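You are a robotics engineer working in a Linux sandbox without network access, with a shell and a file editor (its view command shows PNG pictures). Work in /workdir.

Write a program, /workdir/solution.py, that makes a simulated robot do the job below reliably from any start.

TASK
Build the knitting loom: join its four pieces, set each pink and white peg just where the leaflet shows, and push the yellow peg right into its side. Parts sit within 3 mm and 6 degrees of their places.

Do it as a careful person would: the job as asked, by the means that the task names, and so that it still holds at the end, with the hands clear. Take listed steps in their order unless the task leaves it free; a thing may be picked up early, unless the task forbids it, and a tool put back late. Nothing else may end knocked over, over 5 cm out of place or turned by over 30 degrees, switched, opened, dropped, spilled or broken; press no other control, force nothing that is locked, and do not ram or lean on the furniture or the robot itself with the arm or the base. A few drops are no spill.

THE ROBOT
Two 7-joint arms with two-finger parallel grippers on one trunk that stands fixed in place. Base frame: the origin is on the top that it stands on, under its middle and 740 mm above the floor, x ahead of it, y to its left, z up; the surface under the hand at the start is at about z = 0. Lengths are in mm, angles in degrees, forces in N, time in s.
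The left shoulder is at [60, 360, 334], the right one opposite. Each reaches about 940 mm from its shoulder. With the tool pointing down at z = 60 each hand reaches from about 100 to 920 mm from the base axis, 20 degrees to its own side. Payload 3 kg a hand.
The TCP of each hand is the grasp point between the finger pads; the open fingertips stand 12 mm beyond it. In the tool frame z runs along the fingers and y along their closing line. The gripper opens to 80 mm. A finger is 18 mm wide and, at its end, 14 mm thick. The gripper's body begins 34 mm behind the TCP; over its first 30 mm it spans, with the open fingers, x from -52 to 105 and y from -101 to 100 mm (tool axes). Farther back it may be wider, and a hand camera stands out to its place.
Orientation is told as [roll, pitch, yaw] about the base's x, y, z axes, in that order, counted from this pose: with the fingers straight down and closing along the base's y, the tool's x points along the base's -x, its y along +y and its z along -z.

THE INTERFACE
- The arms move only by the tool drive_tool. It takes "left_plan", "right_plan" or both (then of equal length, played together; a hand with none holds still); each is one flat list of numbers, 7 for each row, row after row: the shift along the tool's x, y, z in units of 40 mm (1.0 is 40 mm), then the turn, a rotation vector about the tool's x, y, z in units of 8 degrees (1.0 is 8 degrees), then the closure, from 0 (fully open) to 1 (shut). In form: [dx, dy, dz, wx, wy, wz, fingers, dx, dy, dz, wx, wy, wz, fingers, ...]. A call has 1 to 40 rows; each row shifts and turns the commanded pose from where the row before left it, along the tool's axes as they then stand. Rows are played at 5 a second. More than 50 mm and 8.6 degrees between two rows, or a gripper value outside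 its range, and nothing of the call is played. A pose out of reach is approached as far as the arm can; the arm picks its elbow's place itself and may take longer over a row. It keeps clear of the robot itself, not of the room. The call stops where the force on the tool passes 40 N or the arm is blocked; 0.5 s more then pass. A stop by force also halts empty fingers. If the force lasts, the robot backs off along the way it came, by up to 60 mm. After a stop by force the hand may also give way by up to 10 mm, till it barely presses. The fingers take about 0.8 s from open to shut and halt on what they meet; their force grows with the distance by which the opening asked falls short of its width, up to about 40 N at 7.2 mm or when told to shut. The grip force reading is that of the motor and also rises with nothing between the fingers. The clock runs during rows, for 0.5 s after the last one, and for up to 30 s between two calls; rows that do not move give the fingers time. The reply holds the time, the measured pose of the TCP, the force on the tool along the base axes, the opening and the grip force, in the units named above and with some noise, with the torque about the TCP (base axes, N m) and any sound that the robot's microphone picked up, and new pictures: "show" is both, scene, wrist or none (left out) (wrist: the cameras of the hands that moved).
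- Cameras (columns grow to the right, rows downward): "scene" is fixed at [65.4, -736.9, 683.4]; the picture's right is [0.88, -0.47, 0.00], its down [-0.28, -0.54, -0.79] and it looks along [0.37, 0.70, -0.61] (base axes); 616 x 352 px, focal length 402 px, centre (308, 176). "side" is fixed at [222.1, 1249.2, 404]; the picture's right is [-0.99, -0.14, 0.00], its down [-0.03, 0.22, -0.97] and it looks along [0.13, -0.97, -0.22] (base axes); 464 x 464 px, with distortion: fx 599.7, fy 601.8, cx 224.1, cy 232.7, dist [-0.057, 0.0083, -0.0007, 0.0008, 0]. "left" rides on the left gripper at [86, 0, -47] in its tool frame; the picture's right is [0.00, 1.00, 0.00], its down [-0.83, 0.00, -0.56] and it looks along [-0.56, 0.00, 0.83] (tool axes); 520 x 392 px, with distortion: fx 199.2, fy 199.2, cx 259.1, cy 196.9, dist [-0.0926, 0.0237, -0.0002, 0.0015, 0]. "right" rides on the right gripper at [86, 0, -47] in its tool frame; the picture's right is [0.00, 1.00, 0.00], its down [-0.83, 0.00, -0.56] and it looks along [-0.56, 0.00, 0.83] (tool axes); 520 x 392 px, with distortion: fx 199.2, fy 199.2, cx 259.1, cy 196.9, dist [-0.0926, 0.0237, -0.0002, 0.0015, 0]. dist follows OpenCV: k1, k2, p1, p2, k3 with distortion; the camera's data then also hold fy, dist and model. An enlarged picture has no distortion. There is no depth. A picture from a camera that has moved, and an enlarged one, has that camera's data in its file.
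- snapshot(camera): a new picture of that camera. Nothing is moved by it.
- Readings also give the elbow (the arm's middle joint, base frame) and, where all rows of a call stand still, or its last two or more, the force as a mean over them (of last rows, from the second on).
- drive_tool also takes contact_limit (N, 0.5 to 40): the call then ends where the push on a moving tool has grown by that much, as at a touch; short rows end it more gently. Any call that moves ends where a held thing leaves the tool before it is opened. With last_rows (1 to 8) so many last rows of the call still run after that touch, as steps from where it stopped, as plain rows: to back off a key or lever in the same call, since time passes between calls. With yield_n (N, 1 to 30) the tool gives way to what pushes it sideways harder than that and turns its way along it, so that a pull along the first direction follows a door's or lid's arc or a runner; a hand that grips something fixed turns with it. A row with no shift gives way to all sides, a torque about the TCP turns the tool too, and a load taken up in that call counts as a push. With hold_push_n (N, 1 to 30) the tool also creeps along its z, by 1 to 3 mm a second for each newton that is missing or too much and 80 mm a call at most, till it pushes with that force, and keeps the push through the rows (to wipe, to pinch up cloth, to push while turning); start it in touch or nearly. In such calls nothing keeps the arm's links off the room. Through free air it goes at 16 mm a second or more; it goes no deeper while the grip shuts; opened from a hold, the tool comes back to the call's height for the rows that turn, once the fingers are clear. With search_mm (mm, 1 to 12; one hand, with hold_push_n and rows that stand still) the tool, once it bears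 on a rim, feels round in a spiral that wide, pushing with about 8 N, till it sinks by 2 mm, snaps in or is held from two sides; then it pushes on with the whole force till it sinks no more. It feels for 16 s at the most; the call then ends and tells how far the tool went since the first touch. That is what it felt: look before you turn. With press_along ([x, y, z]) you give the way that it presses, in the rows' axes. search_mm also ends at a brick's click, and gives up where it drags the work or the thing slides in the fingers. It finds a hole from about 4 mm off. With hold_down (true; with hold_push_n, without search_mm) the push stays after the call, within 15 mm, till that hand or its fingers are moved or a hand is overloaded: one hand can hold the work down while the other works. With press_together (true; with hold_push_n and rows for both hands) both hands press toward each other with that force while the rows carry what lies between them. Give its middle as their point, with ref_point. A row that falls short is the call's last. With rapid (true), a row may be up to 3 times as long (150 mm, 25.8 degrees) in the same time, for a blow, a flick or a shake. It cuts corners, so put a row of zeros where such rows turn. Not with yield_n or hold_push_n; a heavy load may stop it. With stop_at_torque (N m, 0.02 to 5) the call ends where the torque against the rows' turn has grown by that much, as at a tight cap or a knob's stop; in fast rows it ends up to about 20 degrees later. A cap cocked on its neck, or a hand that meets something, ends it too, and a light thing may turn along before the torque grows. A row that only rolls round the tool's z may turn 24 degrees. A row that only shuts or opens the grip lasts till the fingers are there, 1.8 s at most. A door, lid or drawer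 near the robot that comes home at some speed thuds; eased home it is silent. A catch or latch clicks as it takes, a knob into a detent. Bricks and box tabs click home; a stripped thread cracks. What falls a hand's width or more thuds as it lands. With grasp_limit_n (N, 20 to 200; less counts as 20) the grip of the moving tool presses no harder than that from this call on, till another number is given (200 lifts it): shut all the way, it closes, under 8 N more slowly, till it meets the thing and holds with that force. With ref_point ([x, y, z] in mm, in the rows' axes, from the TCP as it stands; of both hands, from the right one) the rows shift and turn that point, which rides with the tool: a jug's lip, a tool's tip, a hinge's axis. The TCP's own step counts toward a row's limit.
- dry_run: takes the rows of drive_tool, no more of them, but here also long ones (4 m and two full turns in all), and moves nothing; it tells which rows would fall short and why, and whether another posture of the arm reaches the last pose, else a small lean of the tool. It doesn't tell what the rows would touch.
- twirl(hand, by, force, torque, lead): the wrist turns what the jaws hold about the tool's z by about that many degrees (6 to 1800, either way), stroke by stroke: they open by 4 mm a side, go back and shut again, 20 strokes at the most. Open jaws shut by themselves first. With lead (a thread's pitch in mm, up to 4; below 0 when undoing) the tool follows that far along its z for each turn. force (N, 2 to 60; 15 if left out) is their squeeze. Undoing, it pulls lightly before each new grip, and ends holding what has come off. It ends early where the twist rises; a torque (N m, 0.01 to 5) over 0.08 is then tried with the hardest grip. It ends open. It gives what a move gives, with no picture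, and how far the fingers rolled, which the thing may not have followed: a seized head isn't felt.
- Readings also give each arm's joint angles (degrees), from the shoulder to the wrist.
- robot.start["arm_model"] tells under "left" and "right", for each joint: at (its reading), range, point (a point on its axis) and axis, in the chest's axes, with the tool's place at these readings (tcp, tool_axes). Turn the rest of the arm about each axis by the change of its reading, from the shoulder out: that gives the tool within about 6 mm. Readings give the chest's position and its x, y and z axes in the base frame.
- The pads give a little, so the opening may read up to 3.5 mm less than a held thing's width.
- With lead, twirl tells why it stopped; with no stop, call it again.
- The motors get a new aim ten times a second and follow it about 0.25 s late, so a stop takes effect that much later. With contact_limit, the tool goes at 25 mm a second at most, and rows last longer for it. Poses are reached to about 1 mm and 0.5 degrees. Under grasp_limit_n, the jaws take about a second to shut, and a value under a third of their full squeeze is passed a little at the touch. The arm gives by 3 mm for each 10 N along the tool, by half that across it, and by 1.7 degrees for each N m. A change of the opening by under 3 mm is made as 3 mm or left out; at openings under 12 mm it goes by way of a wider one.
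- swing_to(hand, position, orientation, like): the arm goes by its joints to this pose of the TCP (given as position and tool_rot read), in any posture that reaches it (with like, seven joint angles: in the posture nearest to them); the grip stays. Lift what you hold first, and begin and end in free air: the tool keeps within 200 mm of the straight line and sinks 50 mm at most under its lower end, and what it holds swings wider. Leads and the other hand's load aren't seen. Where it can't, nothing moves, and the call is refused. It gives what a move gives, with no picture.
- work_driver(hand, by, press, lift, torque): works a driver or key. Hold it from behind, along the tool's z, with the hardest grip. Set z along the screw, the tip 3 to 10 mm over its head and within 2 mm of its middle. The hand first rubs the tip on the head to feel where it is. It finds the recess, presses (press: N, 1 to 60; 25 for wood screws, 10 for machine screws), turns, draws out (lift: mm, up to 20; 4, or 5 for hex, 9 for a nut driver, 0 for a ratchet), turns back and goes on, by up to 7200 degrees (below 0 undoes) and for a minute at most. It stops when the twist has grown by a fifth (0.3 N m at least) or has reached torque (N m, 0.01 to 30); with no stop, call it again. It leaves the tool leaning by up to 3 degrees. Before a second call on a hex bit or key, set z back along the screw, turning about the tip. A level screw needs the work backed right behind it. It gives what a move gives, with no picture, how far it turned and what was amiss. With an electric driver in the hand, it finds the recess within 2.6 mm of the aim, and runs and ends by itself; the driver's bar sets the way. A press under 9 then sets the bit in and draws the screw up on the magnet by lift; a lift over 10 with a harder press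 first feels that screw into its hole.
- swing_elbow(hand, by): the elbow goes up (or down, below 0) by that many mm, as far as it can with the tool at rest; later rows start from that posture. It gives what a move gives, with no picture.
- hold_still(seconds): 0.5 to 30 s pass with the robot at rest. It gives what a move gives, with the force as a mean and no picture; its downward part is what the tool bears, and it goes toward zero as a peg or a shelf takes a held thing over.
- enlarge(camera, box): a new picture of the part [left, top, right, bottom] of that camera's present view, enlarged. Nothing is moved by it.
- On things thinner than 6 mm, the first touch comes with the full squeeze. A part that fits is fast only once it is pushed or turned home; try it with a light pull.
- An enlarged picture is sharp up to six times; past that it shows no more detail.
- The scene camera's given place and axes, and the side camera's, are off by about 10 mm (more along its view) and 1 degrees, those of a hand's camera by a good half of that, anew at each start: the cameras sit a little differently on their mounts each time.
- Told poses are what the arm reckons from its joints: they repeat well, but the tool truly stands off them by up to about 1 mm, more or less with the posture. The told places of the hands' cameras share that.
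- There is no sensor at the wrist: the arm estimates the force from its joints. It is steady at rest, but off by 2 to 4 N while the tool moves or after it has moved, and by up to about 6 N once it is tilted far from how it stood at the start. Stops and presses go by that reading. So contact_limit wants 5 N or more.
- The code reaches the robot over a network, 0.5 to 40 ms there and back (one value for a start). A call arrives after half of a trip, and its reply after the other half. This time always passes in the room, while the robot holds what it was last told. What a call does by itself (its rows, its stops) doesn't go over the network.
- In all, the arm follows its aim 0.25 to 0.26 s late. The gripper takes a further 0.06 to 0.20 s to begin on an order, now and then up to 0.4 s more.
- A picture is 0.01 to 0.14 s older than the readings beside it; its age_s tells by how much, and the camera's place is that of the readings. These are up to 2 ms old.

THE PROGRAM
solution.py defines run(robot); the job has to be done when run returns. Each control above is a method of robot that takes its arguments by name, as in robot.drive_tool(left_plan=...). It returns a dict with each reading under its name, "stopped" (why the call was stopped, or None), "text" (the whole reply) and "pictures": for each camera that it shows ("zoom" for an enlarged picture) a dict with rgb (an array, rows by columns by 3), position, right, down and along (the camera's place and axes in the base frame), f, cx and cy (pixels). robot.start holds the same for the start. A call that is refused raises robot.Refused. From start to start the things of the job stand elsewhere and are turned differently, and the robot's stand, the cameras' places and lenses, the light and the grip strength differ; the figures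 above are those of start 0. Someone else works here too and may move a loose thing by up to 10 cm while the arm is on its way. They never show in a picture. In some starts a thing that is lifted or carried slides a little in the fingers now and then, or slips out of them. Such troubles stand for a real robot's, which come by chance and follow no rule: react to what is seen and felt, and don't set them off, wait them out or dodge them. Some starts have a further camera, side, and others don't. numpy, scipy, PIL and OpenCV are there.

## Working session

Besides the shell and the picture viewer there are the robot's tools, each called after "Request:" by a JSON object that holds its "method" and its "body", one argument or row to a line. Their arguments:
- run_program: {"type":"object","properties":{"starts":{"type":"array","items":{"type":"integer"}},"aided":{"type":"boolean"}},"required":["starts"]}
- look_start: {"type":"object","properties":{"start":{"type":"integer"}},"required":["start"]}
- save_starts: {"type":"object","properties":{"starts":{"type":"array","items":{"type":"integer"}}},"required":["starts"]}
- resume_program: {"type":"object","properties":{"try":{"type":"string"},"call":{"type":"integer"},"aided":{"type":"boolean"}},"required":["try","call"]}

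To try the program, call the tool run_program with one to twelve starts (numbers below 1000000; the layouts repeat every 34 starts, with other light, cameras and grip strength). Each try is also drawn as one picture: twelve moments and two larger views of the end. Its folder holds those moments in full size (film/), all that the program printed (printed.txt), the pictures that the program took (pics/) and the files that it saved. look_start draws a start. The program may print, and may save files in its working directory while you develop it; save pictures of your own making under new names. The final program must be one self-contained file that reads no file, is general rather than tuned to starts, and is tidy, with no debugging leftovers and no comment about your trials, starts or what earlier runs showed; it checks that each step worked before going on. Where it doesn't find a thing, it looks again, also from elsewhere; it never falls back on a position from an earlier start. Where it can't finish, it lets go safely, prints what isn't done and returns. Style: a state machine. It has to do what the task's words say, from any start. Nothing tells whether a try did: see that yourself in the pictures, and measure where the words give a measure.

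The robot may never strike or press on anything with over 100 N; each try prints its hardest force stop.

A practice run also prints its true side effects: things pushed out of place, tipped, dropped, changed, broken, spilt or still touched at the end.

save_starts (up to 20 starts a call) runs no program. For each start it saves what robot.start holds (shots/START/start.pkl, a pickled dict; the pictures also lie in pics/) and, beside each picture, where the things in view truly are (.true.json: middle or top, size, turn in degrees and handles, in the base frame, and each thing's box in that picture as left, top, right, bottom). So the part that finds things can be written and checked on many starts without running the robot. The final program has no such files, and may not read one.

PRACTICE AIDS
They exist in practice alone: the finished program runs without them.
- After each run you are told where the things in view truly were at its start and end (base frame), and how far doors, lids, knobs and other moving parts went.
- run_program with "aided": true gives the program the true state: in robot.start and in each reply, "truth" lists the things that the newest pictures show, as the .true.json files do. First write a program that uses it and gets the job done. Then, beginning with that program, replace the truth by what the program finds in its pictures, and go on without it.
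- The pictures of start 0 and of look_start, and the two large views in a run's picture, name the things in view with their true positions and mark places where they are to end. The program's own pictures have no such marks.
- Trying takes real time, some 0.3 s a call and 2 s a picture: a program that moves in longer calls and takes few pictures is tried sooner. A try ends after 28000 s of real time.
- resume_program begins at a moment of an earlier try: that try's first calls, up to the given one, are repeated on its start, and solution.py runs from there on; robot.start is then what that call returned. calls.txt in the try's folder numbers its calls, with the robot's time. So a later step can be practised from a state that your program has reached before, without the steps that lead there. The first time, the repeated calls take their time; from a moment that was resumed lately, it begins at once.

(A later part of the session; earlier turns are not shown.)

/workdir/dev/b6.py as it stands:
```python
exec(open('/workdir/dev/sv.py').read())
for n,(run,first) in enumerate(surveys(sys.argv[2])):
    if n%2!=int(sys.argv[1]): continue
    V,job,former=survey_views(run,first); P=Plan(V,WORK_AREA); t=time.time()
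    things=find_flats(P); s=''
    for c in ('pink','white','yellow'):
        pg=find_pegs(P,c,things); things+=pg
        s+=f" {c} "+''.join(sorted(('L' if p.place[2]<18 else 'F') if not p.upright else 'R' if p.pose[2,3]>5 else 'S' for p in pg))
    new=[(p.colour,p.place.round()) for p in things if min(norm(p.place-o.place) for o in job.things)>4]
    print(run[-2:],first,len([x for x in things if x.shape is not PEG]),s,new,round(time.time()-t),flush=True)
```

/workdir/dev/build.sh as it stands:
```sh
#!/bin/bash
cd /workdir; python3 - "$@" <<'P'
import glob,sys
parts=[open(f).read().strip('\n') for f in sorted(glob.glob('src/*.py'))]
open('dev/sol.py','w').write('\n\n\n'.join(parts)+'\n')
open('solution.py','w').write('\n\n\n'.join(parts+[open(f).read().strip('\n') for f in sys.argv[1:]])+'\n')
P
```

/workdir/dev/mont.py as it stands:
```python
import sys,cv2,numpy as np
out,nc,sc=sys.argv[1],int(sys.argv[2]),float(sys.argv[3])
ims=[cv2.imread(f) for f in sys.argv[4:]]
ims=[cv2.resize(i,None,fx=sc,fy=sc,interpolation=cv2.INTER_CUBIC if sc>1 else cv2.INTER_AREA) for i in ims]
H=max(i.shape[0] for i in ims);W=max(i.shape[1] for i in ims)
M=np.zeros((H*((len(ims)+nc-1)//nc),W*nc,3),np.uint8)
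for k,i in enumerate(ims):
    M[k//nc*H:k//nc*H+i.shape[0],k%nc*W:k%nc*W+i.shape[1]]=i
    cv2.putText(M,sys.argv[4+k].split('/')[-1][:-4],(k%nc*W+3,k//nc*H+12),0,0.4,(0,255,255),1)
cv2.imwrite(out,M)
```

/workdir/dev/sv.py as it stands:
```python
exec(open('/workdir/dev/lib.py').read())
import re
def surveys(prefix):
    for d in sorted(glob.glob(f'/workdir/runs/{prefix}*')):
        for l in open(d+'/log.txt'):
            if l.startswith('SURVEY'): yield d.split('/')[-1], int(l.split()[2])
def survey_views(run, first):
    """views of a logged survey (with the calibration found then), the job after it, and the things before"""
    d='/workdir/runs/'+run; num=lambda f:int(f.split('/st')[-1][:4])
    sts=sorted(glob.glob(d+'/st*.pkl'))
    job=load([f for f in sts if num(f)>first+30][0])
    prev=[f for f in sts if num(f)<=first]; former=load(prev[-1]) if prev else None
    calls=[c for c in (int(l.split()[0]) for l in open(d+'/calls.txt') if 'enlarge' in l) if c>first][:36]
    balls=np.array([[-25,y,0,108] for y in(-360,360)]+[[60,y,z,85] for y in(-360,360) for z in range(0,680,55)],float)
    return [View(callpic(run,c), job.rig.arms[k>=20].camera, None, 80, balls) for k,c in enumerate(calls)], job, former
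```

```bash
cd /workdir && sed -n 301,600p src/70_job.py
```

```text
        for _ in range(3):
            self.push(error[2, 3] + (2.5 if task.berth.seat == YELLOW else 1.2))
            error = self.measure()
            if error[2, 3] < 1.5:
                return State.RELEASE
        raise Trouble(f"the {task.thing.name} did not go home")

    def release(self):
        """Opens the fingers and rises; a peg that clings to a pad is first freed by rocking the hand."""
        task, arm = self.task, self.task.arm
        play = (task.grasp.opening - arm.width) / 2
        held, self.held, level = self.held, None, arm.pose
        task.thing.pose = inv(arm.drift) @ level @ held
        arm.grip(task.grasp.opening)
        for rock in (8, -8, 12, -12):
            if task.thing.shape is not PEG or self.offside(task.thing, play + 1) < play - 2:
                break
            arm.try_move(level @ frame(pitch=rock), level, contact_limit=2 * TOUCH)
        arm.move(raised(level, 72), step=20)
        return State.CHECK

    def check(self):
        """Looks whether the thing is where it should be; one that is only nearly seated will be gripped again."""
        task, berth = self.task, self.task.berth
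        view = task.arm.look(np.vstack([task.thing.bounds] + [host.bounds for host in berth.hosts]))
        if berth.hosts:
            self.locate_loom(view, berth.hosts)
        self.refit(task.thing, view, 6, berth)
        if berth.hosts and not self.loom.engaged(berth, task.thing):
            raise Trouble(f"the {task.thing.name} is not in its seat")
        if berth.seat and (not berth.hosts or self.loom.misfit(berth.seat, task.thing) < SEATED):
            self.loom.take(berth.seat, task.thing)
            self.loom.settle()
        if len(self.loom.parts) > self.most_seated:
            self.most_seated, self.setbacks = len(self.loom.parts), 0
        self.side_hole_sought &= berth.seat != "purple bar"
        return State.CHOOSE

    # -------- ending

    def inspect(self):
        """Looks at the finished loom from all round until each part has been seen in its seat."""
        doubts = {seat: [] for seat in KINDS}
        for turn in (-55, 125, -145, 35):
            view = doubts and self.view_from(raised(self.loom.site, 20)[:3, 3], yaw_of(self.loom.site) + turn,
                                             np.vstack([thing.bounds for thing in self.loom.parts.values()]))
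            if view:
                self.locate_loom(view)
                for seat in list(doubts):
                    self.examine(seat, view, doubts)
        for seat in set(doubts) - set(PIECES):
            peg = self.loom.parts.pop(seat)
            peg.pose = (doubts[seat] or [peg.pose])[0]
        if not all(doubts.values()):
            raise Trouble(f"not seen in their seats: {', '.join(doubts)}")
        return State.CHOOSE if len(self.loom.parts) < len(KINDS) else State.PARK

    def examine(self, seat, view, doubts):
        """Lifts the doubt about a part that is seen in its seat, or notes where else it is seen."""
        thing = self.loom.parts[seat]
        fit = self.fit_resting(thing, view, 4, self.loom.berth(seat))
        if fit.quality > FAIR and self.loom.misfit(seat, replace(thing, pose=fit.pose)) < SEATED:
            del doubts[seat]
        elif fit.quality > FAIR:
            doubts[seat].append(fit.pose)

    def recover(self):
        """Puts down what a hand still holds, and starts afresh from new pictures."""
        task, self.task = self.task, None
        if task:
            self.failures[task.arm, task.grasp, task.berth.seat] += 1
            self.put_back(task)
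        return State.SURVEY if self.setbacks < MOST_SETBACKS else State.PARK

    def put_back(self, task):
        """Takes the held thing to a place of rest, unless it is in its berth by now, and lets go."""
        arm, thing, berth = task.arm, task.thing, task.berth
        if self.held is not None and arm.width > 5:
            thing.pose = inv(arm.drift) @ arm.pose @ self.held
            if not self.loom.engaged(berth, thing):
                if berth.hosts and apart(thing.pose, berth.pose) < 30:
                    arm.try_move(shifted(arm.pose, 20 * berth.pose[:3, 2]), step=5)
                goal = self.planner.resting_place(task) @ inv(self.held)
                way = self.planner.room([thing]).route(arm, arm.pose, raised(goal, 30), arm.width,
                                                       (thing.shape, self.held))
                if not way or arm.try_move(*way):
                    goal = raised(arm.pose, -carry(arm.pose @ self.held, thing.shape.bounds)[:, 2].min())
                arm.try_move(goal, step=4, contact_limit=TOUCH)
        self.held = None
        arm.grip(task.grasp.opening)
        arm.try_move(raised(arm.pose, 72), step=20)

    def park(self):
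        self.clear_away(*self.rig.arms)
        return State.END

    # -------- what the states share: moving

    def travel(self, arm, goal, load=None):
        self.make_room(arm, goal)
        way = self.planner.room([load] if load else []).route(arm, arm.pose, goal, arm.width,
                                                              load and (load.shape, self.held))
        if not way:
            raise Trouble(f"the {arm.name} hand has no clear way")
        arm.move(*way)

    def can_travel(self, arm, goal):
        self.make_room(arm, goal)
        way = self.planner.room().route(arm, arm.pose, goal, arm.width)
        return bool(way) and arm.can_follow(way)

    def make_room(self, arm, *goals):
        """Parks the other arm, farther round if this one has to work near its shoulder."""
        other = arm.other
        self.clear_away(other)
        if other.parked == other.PARKING and any(apart(goal, frame(*other.base)) < 280 for goal in goals):
            other.perch(other.FAR_PARKING)

    def clear_away(self, *arms):
        """Takes arms up, in from the wall and out to their own sides."""
        arms = [arm for arm in arms if not arm.parked]
        for arm in arms:
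            bearing, _, z, *turns = arm.stance(arm.pose)
            high = arm.pose_at([bearing, 400, 380, *turns])
            way = self.clutter and self.planner.room().route(arm, arm.pose, high, arm.width)
            arm.try_move(*(way or [raised(arm.pose, max(0, 380 - z)), high]))
        for arm in arms[::-1]:
            arm.perch(arm.PARKING)

    def tool_for(self, pose):
        """The tool's pose that brings the held thing to this pose."""
        return self.task.arm.drift @ pose @ inv(self.held)

    def nudge(self, pose):
        """Moves the held thing toward a pose; a small step is cut short, as sticking joints tend to overshoot it."""
        arm = self.task.arm
        step = untwist(inv(arm.pose) @ self.tool_for(pose))
        arm.move(arm.pose @ twist(step - np.clip(0.4 * step, -0.4, 0.4)), step=3)

    def push(self, distance):
        """Moves the held thing along its berth, gently, and stops at a touch."""
        arm = self.task.arm
        arm.try_move(shifted(arm.pose, -distance * self.task.berth.pose[:3, 2]), step=1.5, contact_limit=TOUCH)
        self.check_grip()

    def line_up(self, target):
        """Steers the held thing to a pose in its berth's frame; gives the height that it has then."""
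        berth = self.task.berth
        for tries_left in range(4, -1, -1):
            pose = self.measure()
            miss = carry(pose, berth.mouths) - carry(target, berth.mouths)
            near = np.abs(miss[:, :2]).max() < (0.5 if self.task.thing.shape is PEG else 0.3)
            if not tries_left or (near and np.abs(miss[:, 2]).max() < 1.2):
                return pose[2, 3]
            self.nudge(berth.pose @ target)

    def check_grip(self):
        least, most = (8, 15) if self.task.thing.shape is PEG else (26, 35)
        if not least < self.task.arm.width < most:
            raise Trouble(f"the {self.task.thing.name} is not in the grip")

    # -------- what the states share: seeing

    def view_from(self, point, bearing, bounds):
        """A picture of a point and what is round it from about this bearing; None if no hand can get there."""
        choices = vantages(self.planner.room(), self.rig.arms, point, bearing)
        for _, arm, tool in sorted(choices, key=lambda choice: choice[0] + 30 * bool(choice[1].parked))[:6]:
            if self.can_travel(arm, tool):
                self.travel(arm, tool)
                return arm.look(bounds)
        return None

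    def fit_resting(self, thing, view, reach, berth=None):
        """Fits a thing that rests on the table or in a rack, or a peg that sits in a berth."""
        guess, slack, axes = thing.pose, ON_TABLE, np.eye(4)
        if thing.shape is not PEG:
            guess = levelled(thing.pose)
        elif berth and berth.hosts:
            guess, slack, axes = berth.pose, (1, 1, 4, 1, 1, 0.1), berth.pose
        elif thing.upright:
            slack = (*ON_TABLE[:5], 0.1)
        others = [other for other in neighbours(thing, self.things) if other.shape is not CRADLE]
        return fit_shape(thing.shape, [thing.colour], guess, [view], slack, reach, others, axes)

    def refit(self, thing, view, reach, berth=None, least=FAIR):
        """Finds a thing that is not held where it should be, give or take `reach`, unless it is out of sight."""
        fit = self.fit_resting(thing, view, reach, berth)
        if fit.sought > 25:
            if fit.quality < least:
                raise Trouble(f"the {thing.name} is not where it was")
            thing.pose = fit.pose if thing.shape is PEG else levelled(fit.pose)
        return thing.pose

    def lies_reversed(self, thing, view):
        """Whether a lying peg turns out to have its head at the other end; its pose is then put right."""
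        if thing.shape is not PEG or thing.upright:
            return False
        pose, own = thing.pose, self.fit_resting(thing, view, 6)
        thing.pose = end_for_end(pose)
        other = self.fit_resting(thing, view, 6)
        better = other.quality > max(own.quality + 0.1, FAIR)
        thing.pose = other.pose if better else pose
        return better

    def locate_loom(self, view, hosts=()):
        """Finds the loom as a whole, and then some of its pieces one by one."""
        self.loom.square_up()
        if not self.locate(self.loom.pieces, view, 8):
            raise Trouble("the loom is not where it was")
        for host in hosts:
            self.locate([host], view, 2)

    def locate(self, pieces, view, reach):
        """Finds some of the loom's pieces, as one body; tells whether they were seen."""
        group = Group([replace(piece, pose=levelled(piece.pose)) for piece in pieces])
        others = [thing for thing in self.things if thing not in pieces
                  and any(neighbours(piece, [thing]) for piece in pieces)]
        slack = (reach / 2, reach / 2, 0.7, 0.4, 0.4, reach / 2)
        fit = fit_shape(group, {piece.colour for piece in pieces}, np.eye(4), [view], slack, reach, others)
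        if fit.quality > 0.4:
            for piece, level in zip(pieces, group.things):
                piece.pose = fit.pose @ level.pose
            self.loom.settle()
        return fit.quality > 0.4

    def locate_load(self, view):
        """Finds the held thing in the fingers; tells whether it was seen.

        Its pose at gripping stays the guess for later pictures, unless it has clearly slipped.
        """
        thing, best = self.task.thing, POOR
        thing.pose = view.tool @ self.held
        gripped, others = view.tool @ self.gripped, neighbours(thing, self.loom.parts.values())
        for sunk, slack, reach, doubt in SLIPS:
            if best < 1 - doubt:
                fit = fit_shape(thing.shape, [thing.colour], raised(gripped, -sunk), [view], slack, reach, others,
                                view.tool)
                if fit.quality - doubt > best and (fit.quality > FAIR or not doubt):
                    best, thing.pose, self.held = fit.quality - doubt, fit.pose, inv(view.tool) @ fit.pose
                    self.gripped = self.held if doubt else self.gripped
        return best > POOR

    def offside(self, peg, reach):
        """How far a peg between the open fingers has moved toward one of them."""
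        view = self.task.arm.look(peg.bounds)
        fit = fit_shape(PEG, [peg.colour], peg.pose, [view], (2, 5, 2, 2, 2, 2), reach,
                        neighbours(peg, self.loom.parts.values()), view.tool)
        return abs(view.tool[:3, 1] @ (carry(fit.pose, PEG.middle) - peg.place)) if fit.quality > POOR else 0.0

    def close_look(self):
        task, arm = self.task, self.task.arm
        eye = carry(arm.pose, MOUNT[:3, 3])
        mouth = min(carry(task.berth.pose @ frame(z=task.berth.depth), task.berth.mouths),
                    key=lambda mouth: norm(mouth - eye))
        load = carry(arm.pose @ self.held, PEG.bounds) if task.thing.shape is PEG else cube(mouth + [0, 0, 12], 12)
        return arm.look(np.vstack([cube(mouth, 24), load]))

    def measure(self):
        """Takes a close picture and gives the held thing's pose in its berth's frame."""
        view = self.close_look()
        self.locate_load(view)
        self.locate(self.task.berth.hosts, view, 2.5)
        return inv(self.task.berth.pose) @ self.task.thing.pose


def run(robot):
    Job(robot).run()
```

```bash
cd /workdir && sed -i 's/things=find_flats(P); s=/F=former.things if former else []; things=find_flats(P,F); s=/; s/pg=find_pegs(P,c,things)/pg=find_pegs(P,c,things,F)/' dev/b6.py && bash dev/build.sh dev/tail.py && python -c "import solution" && cat dev/sum.py && (nohup python dev/b6.py 0 037 > /tmp/b6_0.txt 2>&1; nohup python dev/b6.py 1 037 > /tmp/b6_1.txt 2>&1) > /dev/null 2>&1 &
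sleep 5; echo started
```

```text
"""dev/sum.py RUNPREFIX: short summary of each log"""
import sys, glob, re
for d in sorted(glob.glob(f'/workdir/runs/{sys.argv[1]}*')):
    L = open(d + '/log.txt').read().splitlines(); print('==', d.split('/')[-1])
    cur = ''; aims = 0
    for l in L:
        if l.startswith('  task'):
            w = l.split(); m = re.search(r'task (\w+ \w+) \[(.*?)\] -> (.*?) \[.*?\] (\w+) cost (\S+) pick \[(.*?)\] put \[(.*?)\]', l)
            if cur: print(cur)
            cur = f"{call:>4} {m[1] if m[3]=='spot' else m[3]}{'>spot' if m[3]=='spot' else ''} {m[4][0]} c{float(m[5]):.1f} L{float(m[6].split()[4]):.0f}/{float(m[7].split()[4]):.0f} "
        elif l.startswith('CHOOSE'): call = l.split()[2]
        elif l.startswith('ENTER'): cur += 'e'
        elif l.startswith('  gap'): cur += f"(gap {l.split()[2]})"
        elif l.startswith('  seated'): cur += ' ok ' + l.split('misfit')[1].split()[0]
        elif l.startswith('  TROUBLE') or l.startswith('  rock'): cur += f'\n   !! {last} {l.strip()}'
        elif l.startswith('    !') and 'changed by as much' not in l: cur += '\n   !! ' + l.strip()[:110]
        elif l.startswith('  found') or l.startswith('  site'): cur += '\n   ' + l.strip()
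        elif l.startswith('    dry'): cur += 'd'
        elif l.startswith('INSPECT') or l.startswith('PARK') or 'Error' in l: cur += '\n' + l
        if re.match('[A-Z_]+ call', l): last = ' '.join(l.split()[:3])
    print(cur)
started
```

Request:
{"method": "run_program", "body": {
  "starts": [75,77,91,90,45,60,64,67]
}}

```text
start 75: the program ran to its end; ended at 941 s after 620 calls; force stops 0; side effects: none; picture: runs/038_start75/film.png
truly, at the start (base frame, mm): knitting loom bar middle [261.0, -302.0, 11.0], turned 12.0 degrees; knitting loom bar middle [246.0, -138.0, 11.0], turned 7.0 degrees; knitting loom bend middle [397.0, 165.0, 11.0], turned -18.0 degrees; knitting loom bend middle [311.0, -414.0, 11.0], turned -90.0 degrees; loom peg middle [214.0, 142.0, 26.0], turned 100.0 degrees; loom peg middle [166.0, -1.0, 36.0], turned -73.0 degrees; loom peg middle [239.0, 182.0, 26.0], turned -129.0 degrees; loom peg middle [208.0, 12.0, 36.0], turned -73.0 degrees; loom peg middle [237.0, 67.0, 36.0], turned -73.0 degrees; loom peg middle [250.0, 25.0, 36.0], turned -73.0 degrees; loom peg middle [279.0, 80.0, 36.0], turned -73.0 degrees; loom peg middle [187.0, -381.0, 26.0], turned -175.0 degrees; loom peg middle [194.0, -552.0, 26.0], turned 42.0 degrees; loom peg middle [379.0, -510.0, 36.0], turned -93.0 degrees; loom peg middle [377.0, -554.0, 36.0], turned -93.0 degrees; loom peg middle [423.0, -512.0, 36.0], turned -93.0 degrees
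truly, at the end (base frame, mm): knitting loom bar middle [474.0, 237.0, 11.0], turned 152.0 degrees; knitting loom bar middle [426.0, 150.0, 11.0], turned 152.0 degrees; knitting loom bend middle [529.0, 151.0, 11.0], turned -28.0 degrees; knitting loom bend middle [371.0, 237.0, 11.0], turned 151.0 degrees; loom peg middle [550.0, 162.0, 34.0], turned 72.0 degrees; loom peg middle [507.0, 219.0, 34.0], turned -130.0 degrees; loom peg middle [360.0, 190.0, 34.0], turned -141.0 degrees; loom peg middle [440.0, 255.0, 34.0], turned -45.0 degrees; loom peg middle [426.0, 150.0, 34.0], turned -86.0 degrees; loom peg middle [495.0, 117.0, 34.0], turned -56.0 degrees; loom peg middle [368.0, 260.0, 34.0], turned -46.0 degrees; loom peg middle [405.0, 270.0, 34.0], turned 24.0 degrees; loom peg middle [459.0, 132.0, 34.0], turned -170.0 degrees; loom peg middle [532.0, 128.0, 34.0], turned -71.0 degrees; loom peg middle [392.0, 168.0, 34.0], turned 16.0 degrees; loom peg middle [350.0, 227.0, 34.0], turned -63.0 degrees
The loom is built.
tasks 25 setbacks 0 calls 620 clock 940.8 real 2087

start 77: the program ran to its end; ended at 1029 s after 744 calls; force stops 0; side effects: none; picture: runs/038_start77/film.png
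truly, at the start (base frame, mm): knitting loom bar middle [213.0, -254.0, 11.0], turned 132.0 degrees; knitting loom bar middle [219.0, -402.0, 11.0], turned -57.0 degrees; knitting loom bend middle [361.0, -271.0, 11.0], turned -101.0 degrees; knitting loom bend middle [415.0, -514.0, 11.0], turned -90.0 degrees; loom peg middle [66.0, -184.0, 26.0], turned 152.0 degrees; loom peg middle [280.0, -78.0, 36.0], turned -113.0 degrees; loom peg middle [338.0, -55.0, 36.0], turned -113.0 degrees; loom peg middle [321.0, -95.0, 36.0], turned -113.0 degrees; loom peg middle [379.0, -72.0, 36.0], turned -113.0 degrees; loom peg middle [361.0, -113.0, 36.0], turned -113.0 degrees; loom peg middle [419.0, -90.0, 36.0], turned -113.0 degrees; loom peg middle [246.0, -723.0, 36.0], turned -92.0 degrees; loom peg middle [107.0, -685.0, 26.0], turned 58.0 degrees; loom peg middle [236.0, -640.0, 26.0], turned -63.0 degrees; loom peg middle [288.0, -769.0, 36.0], turned -92.0 degrees; loom peg middle [334.0, -726.0, 36.0], turned -92.0 degrees
truly, at the end (base frame, mm): knitting loom bar middle [413.0, 147.0, 11.0], turned 45.0 degrees; knitting loom bar middle [342.0, 219.0, 11.0], turned 45.0 degrees; knitting loom bend middle [314.0, 119.0, 11.0], turned -135.0 degrees; knitting loom bend middle [441.0, 247.0, 11.0], turned 45.0 degrees; loom peg middle [318.0, 96.0, 34.0], turned -141.0 degrees; loom peg middle [439.0, 174.0, 34.0], turned -94.0 degrees; loom peg middle [342.0, 219.0, 34.0], turned -95.0 degrees; loom peg middle [399.0, 270.0, 34.0], turned -90.0 degrees; loom peg middle [386.0, 120.0, 34.0], turned -103.0 degrees; loom peg middle [464.0, 242.0, 34.0], turned -79.0 degrees; loom peg middle [246.0, -723.0, 36.0], turned -92.0 degrees; loom peg middle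 [107.0, -685.0, 26.0], turned 58.0 degrees; loom peg middle [236.0, -640.0, 26.0], turned -63.0 degrees; loom peg middle [288.0, -769.0, 36.0], turned -92.0 degrees; loom peg middle [334.0, -726.0, 36.0], turned -92.0 degrees; loom peg middle [332.0, -770.0, 36.0], turned -92.0 degrees
call 201 CHECK: the pink peg is not where it was
call 448 CHOOSE: no pink peg is to be seen
call 597 CHOOSE: no pink peg is to be seen
call 744 CHOOSE: no pink peg is to be seen
Not done: white peg 1, white peg 2, white peg 3, white peg 4, white peg 5, pink peg 6, white peg 6, white peg 7, yellow peg
tasks 12 setbacks 4 calls 744 clock 1029.2 real 2366

start 91: the simulator could not run this start; take another

start 90: the program ran to its end; ended at 1028 s after 665 calls; force stops 0; side effects: none; picture: runs/038_start90/film.png
truly, at the start (base frame, mm): knitting loom bar middle [278.0, -89.0, 11.0], turned -147.0 degrees; knitting loom bar middle [125.0, -3.0, 11.0], turned 105.0 degrees; knitting loom bend middle [75.0, 182.0, 11.0], turned -122.0 degrees; knitting loom bend middle [367.0, 83.0, 11.0], turned 68.0 degrees; loom peg middle [227.0, 292.0, 26.0], turned -132.0 degrees; loom peg middle [303.0, 238.0, 36.0], turned -66.0 degrees; loom peg middle [326.0, 296.0, 36.0], turned -66.0 degrees; loom peg middle [343.0, 255.0, 36.0], turned -66.0 degrees; loom peg middle [366.0, 313.0, 36.0], turned -66.0 degrees; loom peg middle [384.0, 273.0, 36.0], turned -66.0 degrees; loom peg middle [407.0, 331.0, 36.0], turned -66.0 degrees; loom peg middle [173.0, -243.0, 6.0], turned 86.0 degrees; loom peg middle [101.0, -213.0, 26.0], turned 139.0 degrees; loom peg middle [263.0, -258.0, 36.0], turned -90.0 degrees; loom peg middle [161.0, -232.0, 26.0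], turned 8.0 degrees; loom peg middle [179.0, -142.0, 26.0], turned 106.0 degrees
truly, at the end (base frame, mm): knitting loom bar middle [357.0, 556.0, 11.0], turned -90.0 degrees; knitting loom bar middle [457.0, 554.0, 11.0], turned 90.0 degrees; knitting loom bend middle [407.0, 465.0, 11.0], turned -91.0 degrees; knitting loom bend middle [407.0, 645.0, 11.0], turned 89.0 degrees; loom peg middle [457.0, 554.0, 34.0], turned 136.0 degrees; loom peg middle [453.0, 631.0, 34.0], turned -64.0 degrees; loom peg middle [453.0, 478.0, 34.0], turned -48.0 degrees; loom peg middle [357.0, 594.0, 34.0], turned -19.0 degrees; loom peg middle [388.0, 659.0, 34.0], turned -32.0 degrees; loom peg middle [357.0, 518.0, 34.0], turned -45.0 degrees; loom peg middle [387.0, 452.0, 34.0], turned -61.0 degrees; loom peg middle [361.0, 480.0, 34.0], turned -57.0 degrees; loom peg middle [457.0, 592.0, 34.0], turned -56.0 degrees; loom peg middle [425.0, 452.0, 34.0], turned 65.0 degrees; loom peg middle [457.0, 517.0, 34.0], turned 51.0 degrees; loom peg middle [361.0, 633.0, 34.0], turned -101.0 degrees
call 88 AIM: the teal bend is not seen in the hand
The loom is built.
tasks 24 setbacks 1 calls 665 clock 1028.2 real 2186

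start 45: the program ran to its end; ended at 1198 s after 832 calls; force stops 0; side effects: none; picture: runs/038_start45/film.png
truly, at the start (base frame, mm): knitting loom bar middle [345.0, -493.0, 11.0], turned 168.0 degrees; knitting loom bar middle [424.0, -210.0, 11.0], turned 49.0 degrees; knitting loom bend middle [197.0, -258.0, 11.0], turned 151.0 degrees; knitting loom bend middle [353.0, -358.0, 11.0], turned 176.0 degrees; loom peg middle [267.0, -86.0, 26.0], turned -19.0 degrees; loom peg middle [326.0, -40.0, 36.0], turned -117.0 degrees; loom peg middle [385.0, -21.0, 36.0], turned -117.0 degrees; loom peg middle [366.0, -60.0, 36.0], turned -117.0 degrees; loom peg middle [425.0, -41.0, 36.0], turned -117.0 degrees; loom peg middle [383.0, -125.0, 6.0], turned 155.0 degrees; loom peg middle [464.0, -60.0, 36.0], turned -117.0 degrees; loom peg middle [126.0, -509.0, 26.0], turned -82.0 degrees; loom peg middle [132.0, -668.0, 26.0], turned 108.0 degrees; loom peg middle [313.0, -608.0, 36.0], turned -90.0 degrees; loom peg middle [361.0, -732.0, 26.0], turned -175.0 degrees; loom peg middle [357.0, -608.0, 36.0], turned -90.0 degrees
truly, at the end (base frame, mm): knitting loom bar middle [393.0, 177.0, 11.0], turned -55.0 degrees; knitting loom bar middle [475.0, 234.0, 11.0], turned 125.0 degrees; knitting loom bend middle [382.0, 279.0, 11.0], turned 125.0 degrees; knitting loom bend middle [485.0, 132.0, 11.0], turned -55.0 degrees; loom peg middle [427.0, 294.0, 34.0], turned 1.0 degrees; loom peg middle [371.0, 208.0, 34.0], turned -132.0 degrees; loom peg middle [415.0, 146.0, 34.0], turned -127.0 degrees; loom peg middle [477.0, 110.0, 34.0], turned -105.0 degrees; loom peg middle [359.0, 278.0, 34.0], turned -90.0 degrees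; loom peg middle [475.0, 234.0, 34.0], turned -90.0 degrees; loom peg middle [516.0, 169.0, 34.0], turned -143.0 degrees; loom peg middle [390.0, 301.0, 34.0], turned -47.0 degrees; loom peg middle [497.0, 203.0, 34.0], turned -113.0 degrees; loom peg middle [352.0, 241.0, 34.0], turned 22.0 degrees; loom peg middle [509.0, 131.0, 34.0], turned -67.0 degrees; loom peg middle [453.0, 265.0, 34.0], turned 41.0 degrees
call 563 CHECK: the loom is not where it was
call 682 CHOOSE: found no way to set the teal bar
The loom is built.
tasks 30 setbacks 2 calls 832 clock 1198.4 real 2359

start 60: the program ran to its end; ended at 836 s after 581 calls; force stops 1, the hardest at 40 N; side effects: none; picture: runs/038_start60/film.png
truly, at the start (base frame, mm): knitting loom bar middle [271.0, -750.0, 11.0], turned 56.0 degrees; knitting loom bar middle [315.0, -383.0, 11.0], turned 47.0 degrees; knitting loom bend middle [531.0, -156.0, 11.0], turned -75.0 degrees; knitting loom bend middle [177.0, -550.0, 11.0], turned 57.0 degrees; loom peg middle [122.0, -128.0, 26.0], turned 141.0 degrees; loom peg middle [225.0, -275.0, 36.0], turned -77.0 degrees; loom peg middle [258.0, -222.0, 36.0], turned -77.0 degrees; loom peg middle [267.0, -265.0, 36.0], turned -77.0 degrees; loom peg middle [300.0, -212.0, 36.0], turned -77.0 degrees; loom peg middle [310.0, -255.0, 36.0], turned -77.0 degrees; loom peg middle [343.0, -202.0, 36.0], turned -77.0 degrees; loom peg middle [326.0, -824.0, 6.0], turned -91.0 degrees; loom peg middle [190.0, -850.0, 26.0], turned -101.0 degrees; loom peg middle [416.0, -808.0, 36.0], turned -78.0 degrees; loom peg middle [425.0, -851.0, 36.0], turned -78.0 degrees; loom peg middle [459.0, -799.0, 36.0], turned -78.0 degrees
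truly, at the end (base frame, mm): knitting loom bar middle [321.0, 1.0, 11.0], turned -30.0 degrees; knitting loom bar middle [373.0, 87.0, 11.0], turned 150.0 degrees; knitting loom bend middle [425.0, -2.0, 11.0], turned -31.0 degrees; knitting loom bend middle [270.0, 89.0, 11.0], turned 149.0 degrees; loom peg middle [305.0, 122.0, 34.0], turned 172.0 degrees; loom peg middle [354.0, -18.0, 34.0], turned -148.0 degrees; loom peg middle [248.0, 80.0, 34.0], turned -63.0 degrees; loom peg middle [437.0, 44.0, 34.0], turned -18.0 degrees; loom peg middle [426.0, -25.0, 34.0], turned -35.0 degrees; loom peg middle [289.0, 21.0, 34.0], turned -47.0 degrees; loom peg middle [373.0, 86.0, 34.0], turned -62.0 degrees; loom peg middle [268.0, 113.0, 34.0], turned 55.0 degrees; loom peg middle [258.0, 43.0, 34.0], turned 45.0 degrees; loom peg middle [406.0, 68.0, 34.0], turned 49.0 degrees; loom peg middle [321.0, 1.0, 34.0], turned 55.0 degrees; loom peg middle [341.0, 106.0, 34.0], turned 72.0 degrees
The loom is built.
tasks 22 setbacks 0 calls 581 clock 836.5 real 1927

start 64: the simulator could not run this start; take another

start 67: the simulator could not run this start; take another
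```

```bash
cd /workdir; cat /tmp/b6_0.txt /tmp/b6_1.txt; ls runs | tail -9; python dev/sum.py 038_start77; python dev/sum.py 038_start60; dmesg 2>/dev/null | tail -5; free -m
```

```text
37 0 6  pink LRRRRRS white RRRRSSS yellow L [] 18
41 0 6  pink RRRRRSS white LRRRRSS yellow L [] 20
43 532 6  pink RRRRRRR white FRRRRRR yellow L [('white', array([312., 189.,  35.])), ('white', array([ 350., -772.,   30.]))] 24
43 632 6  pink RRRRRRR white FRRRRRR yellow L [('white', array([312., 189.,  35.])), ('white', array([ 350., -771.,   31.]))] 25
43 730 6  pink RRRRRRR white FRRRRRR yellow L [('white', array([312., 189.,  36.])), ('white', array([ 350., -772.,   31.]))] 79
48 0 6  pink RRRRRSS white LLRRSSS yellow L [] 934
56 0 6  pink RRRRRRS white LRSSSSS yellow L [] 74
56 406 6  pink RRRRRRS white LRSSSSS yellow L [('white', array([ 174., -244.,    6.]))] 22
56 752 6  pink RRRRRRR white RRRRRRS yellow L [] 18
57 541 6  pink RRRRRRR white RRRRRRS yellow L [] 25
57 881 6  pink RRRRRRR white RRRRRRR yellow L [] 22
37 592 6  pink RRRRRRR white RRRRRRS yellow L [] 27
43 0 6  pink RRRRRRS white RRRRSSS yellow L [] 23
43 583 6  pink RRRRRRR white FRRRRRR yellow L [('white', array([312., 189.,  35.])), ('white', array([ 350., -772.,   31.]))] 20
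43 681 6  pink RRRRRRR white FRRRRRR yellow L [('white', array([312., 189.,  35.])), ('white', array([ 350., -771.,   31.]))] 22
44 0 6  pink RRRRSSS white RRSSSSS yellow L [] 20
48 495 6  pink RRRRRRR white LLRRRRR yellow L [] 28
56 321 6  pink RRRRRRS white LRSSSSS yellow L [('white', array([ 162., -232.,   26.]))] 28
56 663 6  pink RRRRRRR white LRRRRRR yellow L [] 27
57 0 6  pink RRRRRSS white RRRSSSS yellow L [] 19
57 822 6  pink RRRRRRR white RRRRRRR yellow L [] 22
63 0 6  pink RRRRRRS white LRRSSSS yellow L [] 29
037_start63
038_start45
038_start60
038_start64
038_start67
038_start75
038_start77
038_start90
038_start91
== 038_start77

   found {'purple_f': 1, 'teal_f': 3, 'wood_f': 3, 'pink': 7, 'white': 7, 'yellow': 1} lying 0 seated 0
   site [375. 180.] 45.0
  57 purple bar l c6.5 L30/30 
  76 left bend l c0.5 L-0/-0 e ok 1.76
 102 right bend r c0.1 L-0/1 e ok 1.75
 132 teal bar>spot r c6.8 L47/47 
 148 teal bar r c0.1 L-0/-0 (gap 0.26)e ok 0.32
 171 pink peg 7 l c0.4 L0/0 e
   !! CHECK call 200 TROUBLE the pink peg is not where it was
   found {'purple_f': 1, 'teal_f': 3, 'wood_f': 3, 'pink': 6, 'white': 7, 'yellow': 1} lying 0 seated 4
   found {'purple_f': 1, 'teal_f': 3, 'wood_f': 3, 'pink': 6, 'white': 7, 'yellow': 1} lying 0 seated 4
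 303 pink peg 4 l c0.6 L-0/-0 e ok 0.31
 324 pink peg 3 l c0.6 L-0/0 e ok 0.23
 351 pink peg 2 l c0.6 L0/0 e ok 0.18
 377 pink peg 1 l c0.6 L-0/0 e ok 0.36
 400 pink peg 7 r c0.7 L-0/-0 e ok 0.47
 425 pink peg 5 r c0.6 L-0/-0 e ok 0.28
   !! CHOOSE call 448 TROUBLE no pink peg is to be seen
   found {'purple_f': 1, 'wood_f': 3, 'teal_f': 3, 'pink': 6, 'white': 7, 'yellow': 1} lying 0 seated 10
   found {'purple_f': 1, 'teal_f': 3, 'wood_f': 3, 'pink': 6, 'white': 7, 'yellow': 1} lying 0 seated 10
   found {'teal_f': 3, 'wood_f': 3, 'purple_f': 1, 'pink': 6, 'white': 7, 'yellow': 1} lying 0 seated 10
   !! CHOOSE call 597 TROUBLE no pink peg is to be seen
   found {'purple_f': 1, 'wood_f': 3, 'teal_f': 3, 'pink': 6, 'white': 7, 'yellow': 1} lying 0 seated 10
   found {'purple_f': 1, 'teal_f': 3, 'wood_f': 3, 'pink': 6, 'white': 7, 'yellow': 1} lying 0 seated 10
   found {'teal_f': 3, 'wood_f': 3, 'purple_f': 1, 'pink': 6, 'white': 7, 'yellow': 1} lying 0 seated 10
   !! CHOOSE call 744 TROUBLE no pink peg is to be seen
PARK call 744 clock 1029.2 real 2366
== 038_start60

   found {'teal_f': 3, 'purple_f': 1, 'wood_f': 3, 'pink': 7, 'white': 7, 'yellow': 1} lying 1 seated 0
   site [345.  45.] -30.0
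  56 purple bar r c0.4 L-0/-0 
  75 right bend r c0.3 L-0/-0 e ok 0.64
 103 teal bend>spot r c3.6 L30/30 
 119 left bend r c0.0 L-0/0 e ok 1.28
 154 teal bar l c3.0 L-0/0 (gap -0.12)e
   !! ! 180 drive_tool stopped in row 1 (left hand): the force on the tool passed its limit at 40 N (the readings ar ok 0.54
 182 pink peg 6 l c0.3 L0/-0 e ok 0.46
 203 pink peg 3 l c0.6 L0/0 e ok 0.5
 225 pink peg 7 l c0.6 L0/0 e ok 0.44
 246 pink peg 5 l c0.6 L-0/0 e ok 0.29
 269 pink peg 1 l c0.6 L0/0 e ok 0.3
 295 pink peg 4 l c0.7 L0/0 e ok 0.75
 321 pink peg 2 l c2.6 L14/15 e ok 0.26
 344 white peg 7 r c0.3 L-0/-0 e ok 1.04
 369 white peg 3 r c0.6 L-0/-0 e ok 0.7
 393 white peg 1 r c0.7 L0/-0 e ok 0.26
 418 white peg 4 r c0.7 L0/0 e ok 0.35
 440 white peg 5 r c0.7 L0/-0 e ok 0.32
 463 white peg 2 r c0.8 L0/0 e ok 1.17
 485 white peg>spot r c5.7 L-0/-0 
 502 white peg>spot r c1.7 L48/-40 
 519 white peg 6 r c0.5 L0/-0 e ok 0.85
 542 yellow peg r c3.8 L0/-0 e ok 1.45
INSPECT call 571 clock 813.9 real 1914
PARK call 579 clock 830.6 real 1924
               total        used        free      shared  buff/cache   available
Mem:            3984         360        3111          13         751        3624
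Swap:              0           0           0
```

View /workdir/runs/038_start77/film.png

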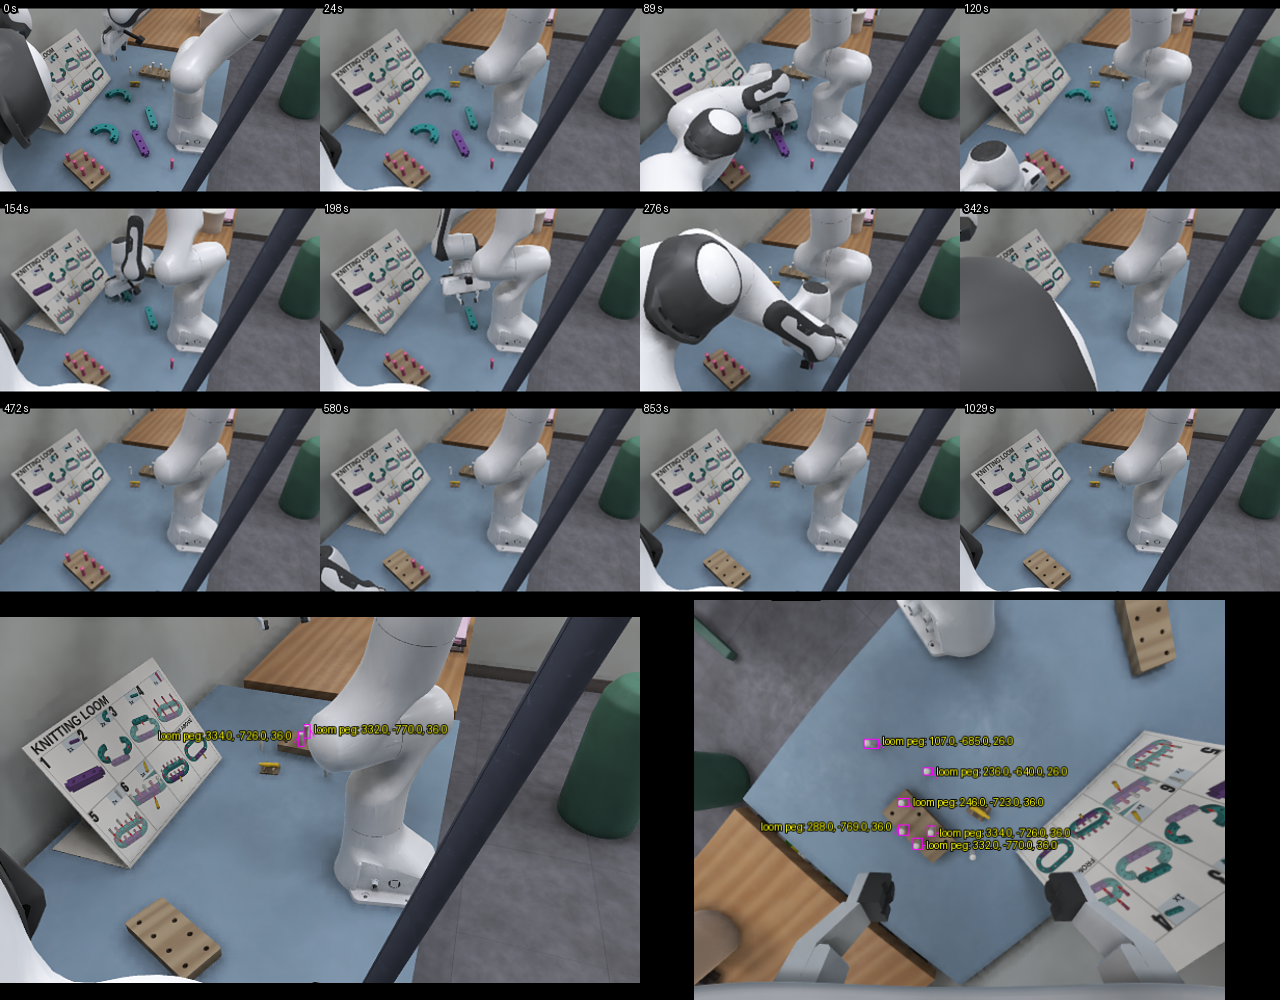

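```bash
cd /workdir && awk '/CHOOSE call 171/,/SURVEY call 20/' runs/038_start77/log.txt | cut -c1-200; ls runs/038_start77/d01[7-9]* runs/038_start77/d020*; sed -n 185,205p runs/038_start77/calls.txt | cut -c1-220
```

```text
CHOOSE call 171 clock 246.3 real 1343
  task pink peg [  67. -183.    1.] -> pink peg 7 [316.  94.   8.] left cost 0.38 pick [-89. 543.  35.   0.   0.   0.] put [-46. 369.  42. -29.   0.   0.]
FETCH call 175 clock 264.0 real 1358
      fit 178 T pink r 6 q 0.97 n 106 [-0.94 -0.16 -0.07] [-0.26  0.38  0.  ]
      fit 181 T pink r 3 q 0.88 n 136 [-0.12  0.27 -0.23] [-0.13 -0.01  0.  ]
CARRY call 182 clock 280.0 real 1367
AIM call 183 clock 284.7 real 1373
      fit 184 T pink r 2 q 0.61 n 79 [ 2.76 -0.19 -0.18] [ 0.35  2.34 -0.02]
      fit 184 T pink r 2 q 0.86 n 79 [ 0.8  -0.07 -0.03] [ 0.56 -0.4  -0.01]
      fit 184 T pink r 2 q 1.0 n 72 [-2.    0.03 -0.66] [ 0.66  0.86 -0.  ]
      fit 184 G purple+teal r 8 q 0.95 n 482 [-0.44  0.08  0.22] [ 0.08 -0.43  0.25]
      fit 184 G teal r 2 q 0.86 n 243 [-0.04  0.2  -0.09] [ 0.09 -0.18 -0.05]
ENTER call 184 clock 284.7 real 1374
      fit 186 T pink r 2 q 0.79 n 72 [ 0.44  0.02 -0.47] [0.04 0.15 0.  ]
      fit 186 T pink r 2 q 0.84 n 63 [-2.51  0.24 -0.58] [0.25 0.06 0.04]
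      fit 186 T pink r 2 q 0.38 n 52 [-0.04  0.1   0.21] [ 0.23 -0.09 -0.01]
      fit 186 T pink r 2 q 0.64 n 80 [ 3.36 -0.16 -0.02] [-0.16 -0.66 -0.02]
      fit 186 T pink r 9 q 0.77 n 74 [ 0.94  0.01 -0.78] [ 0.04 -0.33  0.02]
      fit 186 G teal r 2.5 q 0.91 n 158 [-0.01 -0.13 -0.54] [ 0.25 -0.29  0.13]
    meas [-0.89 -0.78 18.21 -0.32  0.03  0.02] F [-2.5 -0.2 -0.1] w 11.2
      fit 188 T pink r 2 q 0.79 n 72 [ 0.69  0.04 -0.67] [ 0.12  0.09 -0.03]
      fit 188 T pink r 2 q 0.85 n 62 [-2.87  0.14 -0.22] [-0.06  0.2   0.05]
      fit 188 T pink r 2 q 0.41 n 51 [-0.12  0.09  0.26] [ 0.21 -0.19 -0.01]
      fit 188 T pink r 2 q 0.87 n 78 [ 2.67 -0.12  0.85] [-0.07 -1.15 -0.06]
      fit 188 T pink r 9 q 0.81 n 72 [ 0.95  0.   -0.78] [ 0.06 -0.31 -0.01]
      fit 188 G teal r 2.5 q 0.88 n 157 [-0.29  0.02 -0.57] [ 0.18 -0.33  0.03]
    meas [-0.27 -0.73 17.48 -0.43  0.07 -0.04] F [-2.4  0.  -0.7] w 11.2
      fit 190 T pink r 2 q 0.81 n 72 [ 0.32  0.03 -0.35] [ 0.25  0.02 -0.05]
      fit 190 T pink r 2 q 0.8 n 60 [-2.92  0.31 -0.23] [0.6  0.1  0.02]
      fit 190 T pink r 2 q 0.42 n 48 [-0.4   0.15  0.  ] [ 0.49 -0.13 -0.01]
      fit 190 T pink r 2 q 0.97 n 78 [ 2.3  -0.16  1.1 ] [ 0.02 -1.01 -0.04]
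      fit 190 G teal r 2.5 q 0.88 n 152 [-0.03 -0.09 -0.59] [ 0.21 -0.23 -0.  ]
    meas [-1.31  0.39 17.5   0.28 -1.07 -0.02] F [-2.7 -0.4 -0.2] w 11.2
      fit 192 T pink r 2 q 0.87 n 76 [-0.25  0.15  0.3 ] [ 0.24  0.15 -0.01]
      fit 192 T pink r 2 q 0.94 n 72 [-1.64  0.2  -1.57] [ 0.1   0.69 -0.01]
      fit 192 T pink r 2 q 0.49 n 51 [-1.95  0.3   0.  ] [ 0.31 -0.7  -0.01]
      fit 192 T pink r 2 q 0.54 n 81 [2.27 0.04 1.12] [ 0.22 -0.66 -0.01]
      fit 192 G teal r 2.5 q 0.89 n 150 [-0.22 -0.17 -0.56] [ 0.25 -0.3  -0.04]
    meas [ 0.21  0.49 17.11 -0.07 -0.42  0.02] F [-2.7  0.2 -0.2] w 11.2
      fit 194 T pink r 2 q 0.92 n 52 [ 0.17  0.02 -0.04] [-0.25 -0.15 -0.08]
      fit 194 G teal r 2.5 q 0.86 n 137 [ 0.73 -0.23 -0.55] [ 0.06 -0.17  0.17]
    meas [-0.48 -0.09  5.07  0.58 -0.58 -0.07] F [-1.4 -0.2  0. ] w 11.2
SEAT call 194 clock 293.9 real 1389
      fit 195 T pink r 2 q 0.83 n 52 [ 0.3  -0.01 -0.11] [-0.11 -0.36 -0.09]
      fit 195 T pink r 2 q 0.74 n 42 [-1.22  0.13 -1.83] [-0.07  0.51 -0.12]
      fit 195 T pink r 2 q 0.36 n 28 [-0.62  0.1   0.  ] [ 0.01 -0.09 -0.01]
      fit 195 T pink r 2 q 0.22 n 55 [0.26 0.04 0.05] [0.3 1.  0. ]
      fit 195 T pink r 9 q 0.88 n 48 [ 0.89 -0.01 -0.46] [-0.15 -0.83 -0.04]
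      fit 195 G teal r 2.5 q 0.88 n 136 [-0.04  0.01 -0.55] [ 0.1  -0.19 -0.02]
    meas [-0.49 -0.22  5.16  0.41 -0.82 -0.04] F [-1.4 -0.2  0. ] w 11.2
    ! 196 drive_tool stopped in row 5 (left hand): the force on the tool changed by as much as was asked; the commanded pose now lies on the row's line, as far along as the tool got  [[0.7, 0.4, -0.1]
      fit 197 T pink r 2 q 0.92 n 49 [-0.02  0.05  0.09] [-0.11 -0.07  0.02]
      fit 197 G teal r 2.5 q 0.84 n 140 [-0.11 -0.36 -0.39] [ 0.07 -0.28  0.07]
    meas [-0.45 -0.01  1.01  0.33 -0.5  -0.23] F [-2.1  0.5 -0.1] w 11.2
RELEASE call 197 clock 296.8 real 1394
      fit 199 T pink r 7.4 q 0.23 n 75 [1.78 5.97 1.56] [ 3.42  1.97 -0.13]
CHECK call 200 clock 300.6 real 1400
      fit 201 G purple+teal r 8 q 0.94 n 405 [ 2.97  1.69 -0.27] [ 0.04 -0.38  0.86]
      fit 201 G teal r 2 q 0.91 n 214 [-0.09  0.26 -0.21] [ 0.13  0.04 -0.26]
      fit 201 T pink r 6 q 0.09 n 86 [0.12 0.81 1.25] [-0.13  0.06 -0.  ]
  TROUBLE the pink peg is not where it was
RECOVER call 201 clock 300.6 real 1401
SURVEY call 203 clock 303.7 real 1403
runs/038_start77/d0171_check.jpg
runs/038_start77/d0178_fetch.jpg
runs/038_start77/d0181_fetch.jpg
runs/038_start77/d0184_aim.jpg
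runs/038_start77/d0186_enter.jpg
runs/038_start77/d0188_enter.jpg
runs/038_start77/d0190_enter.jpg
runs/038_start77/d0192_enter.jpg
runs/038_start77/d0194_enter.jpg
runs/038_start77/d0195_seat.jpg
runs/038_start77/d0197_seat.jpg
runs/038_start77/d0199_release.jpg
runs/038_start77/d0201_check.jpg
185 286.5 s drive_tool
186 286.7 s enlarge
187 287.9 s drive_tool
188 288.2 s enlarge
189 289.7 s drive_tool
190 289.9 s enlarge
191 291.0 s drive_tool
192 291.2 s enlarge
193 293.9 s drive_tool
194 294.1 s enlarge
195 294.6 s enlarge
196 296.8 s drive_tool
197 297.0 s enlarge
198 298.4 s drive_tool
199 298.7 s enlarge
200 300.6 s drive_tool
201 300.8 s enlarge
202 302.2 s drive_tool
203 303.7 s drive_tool
204 306.4 s drive_tool
205 308.8 s swing_to
```

```bash
cd /workdir/runs/038_start77 && python ../../dev/mont.py /tmp/m.jpg 3 0.62 d0184_aim.jpg d0192_enter.jpg d0194_enter.jpg d0197_seat.jpg d0199_release.jpg d0201_check.jpg
```

```text
(no output)
```

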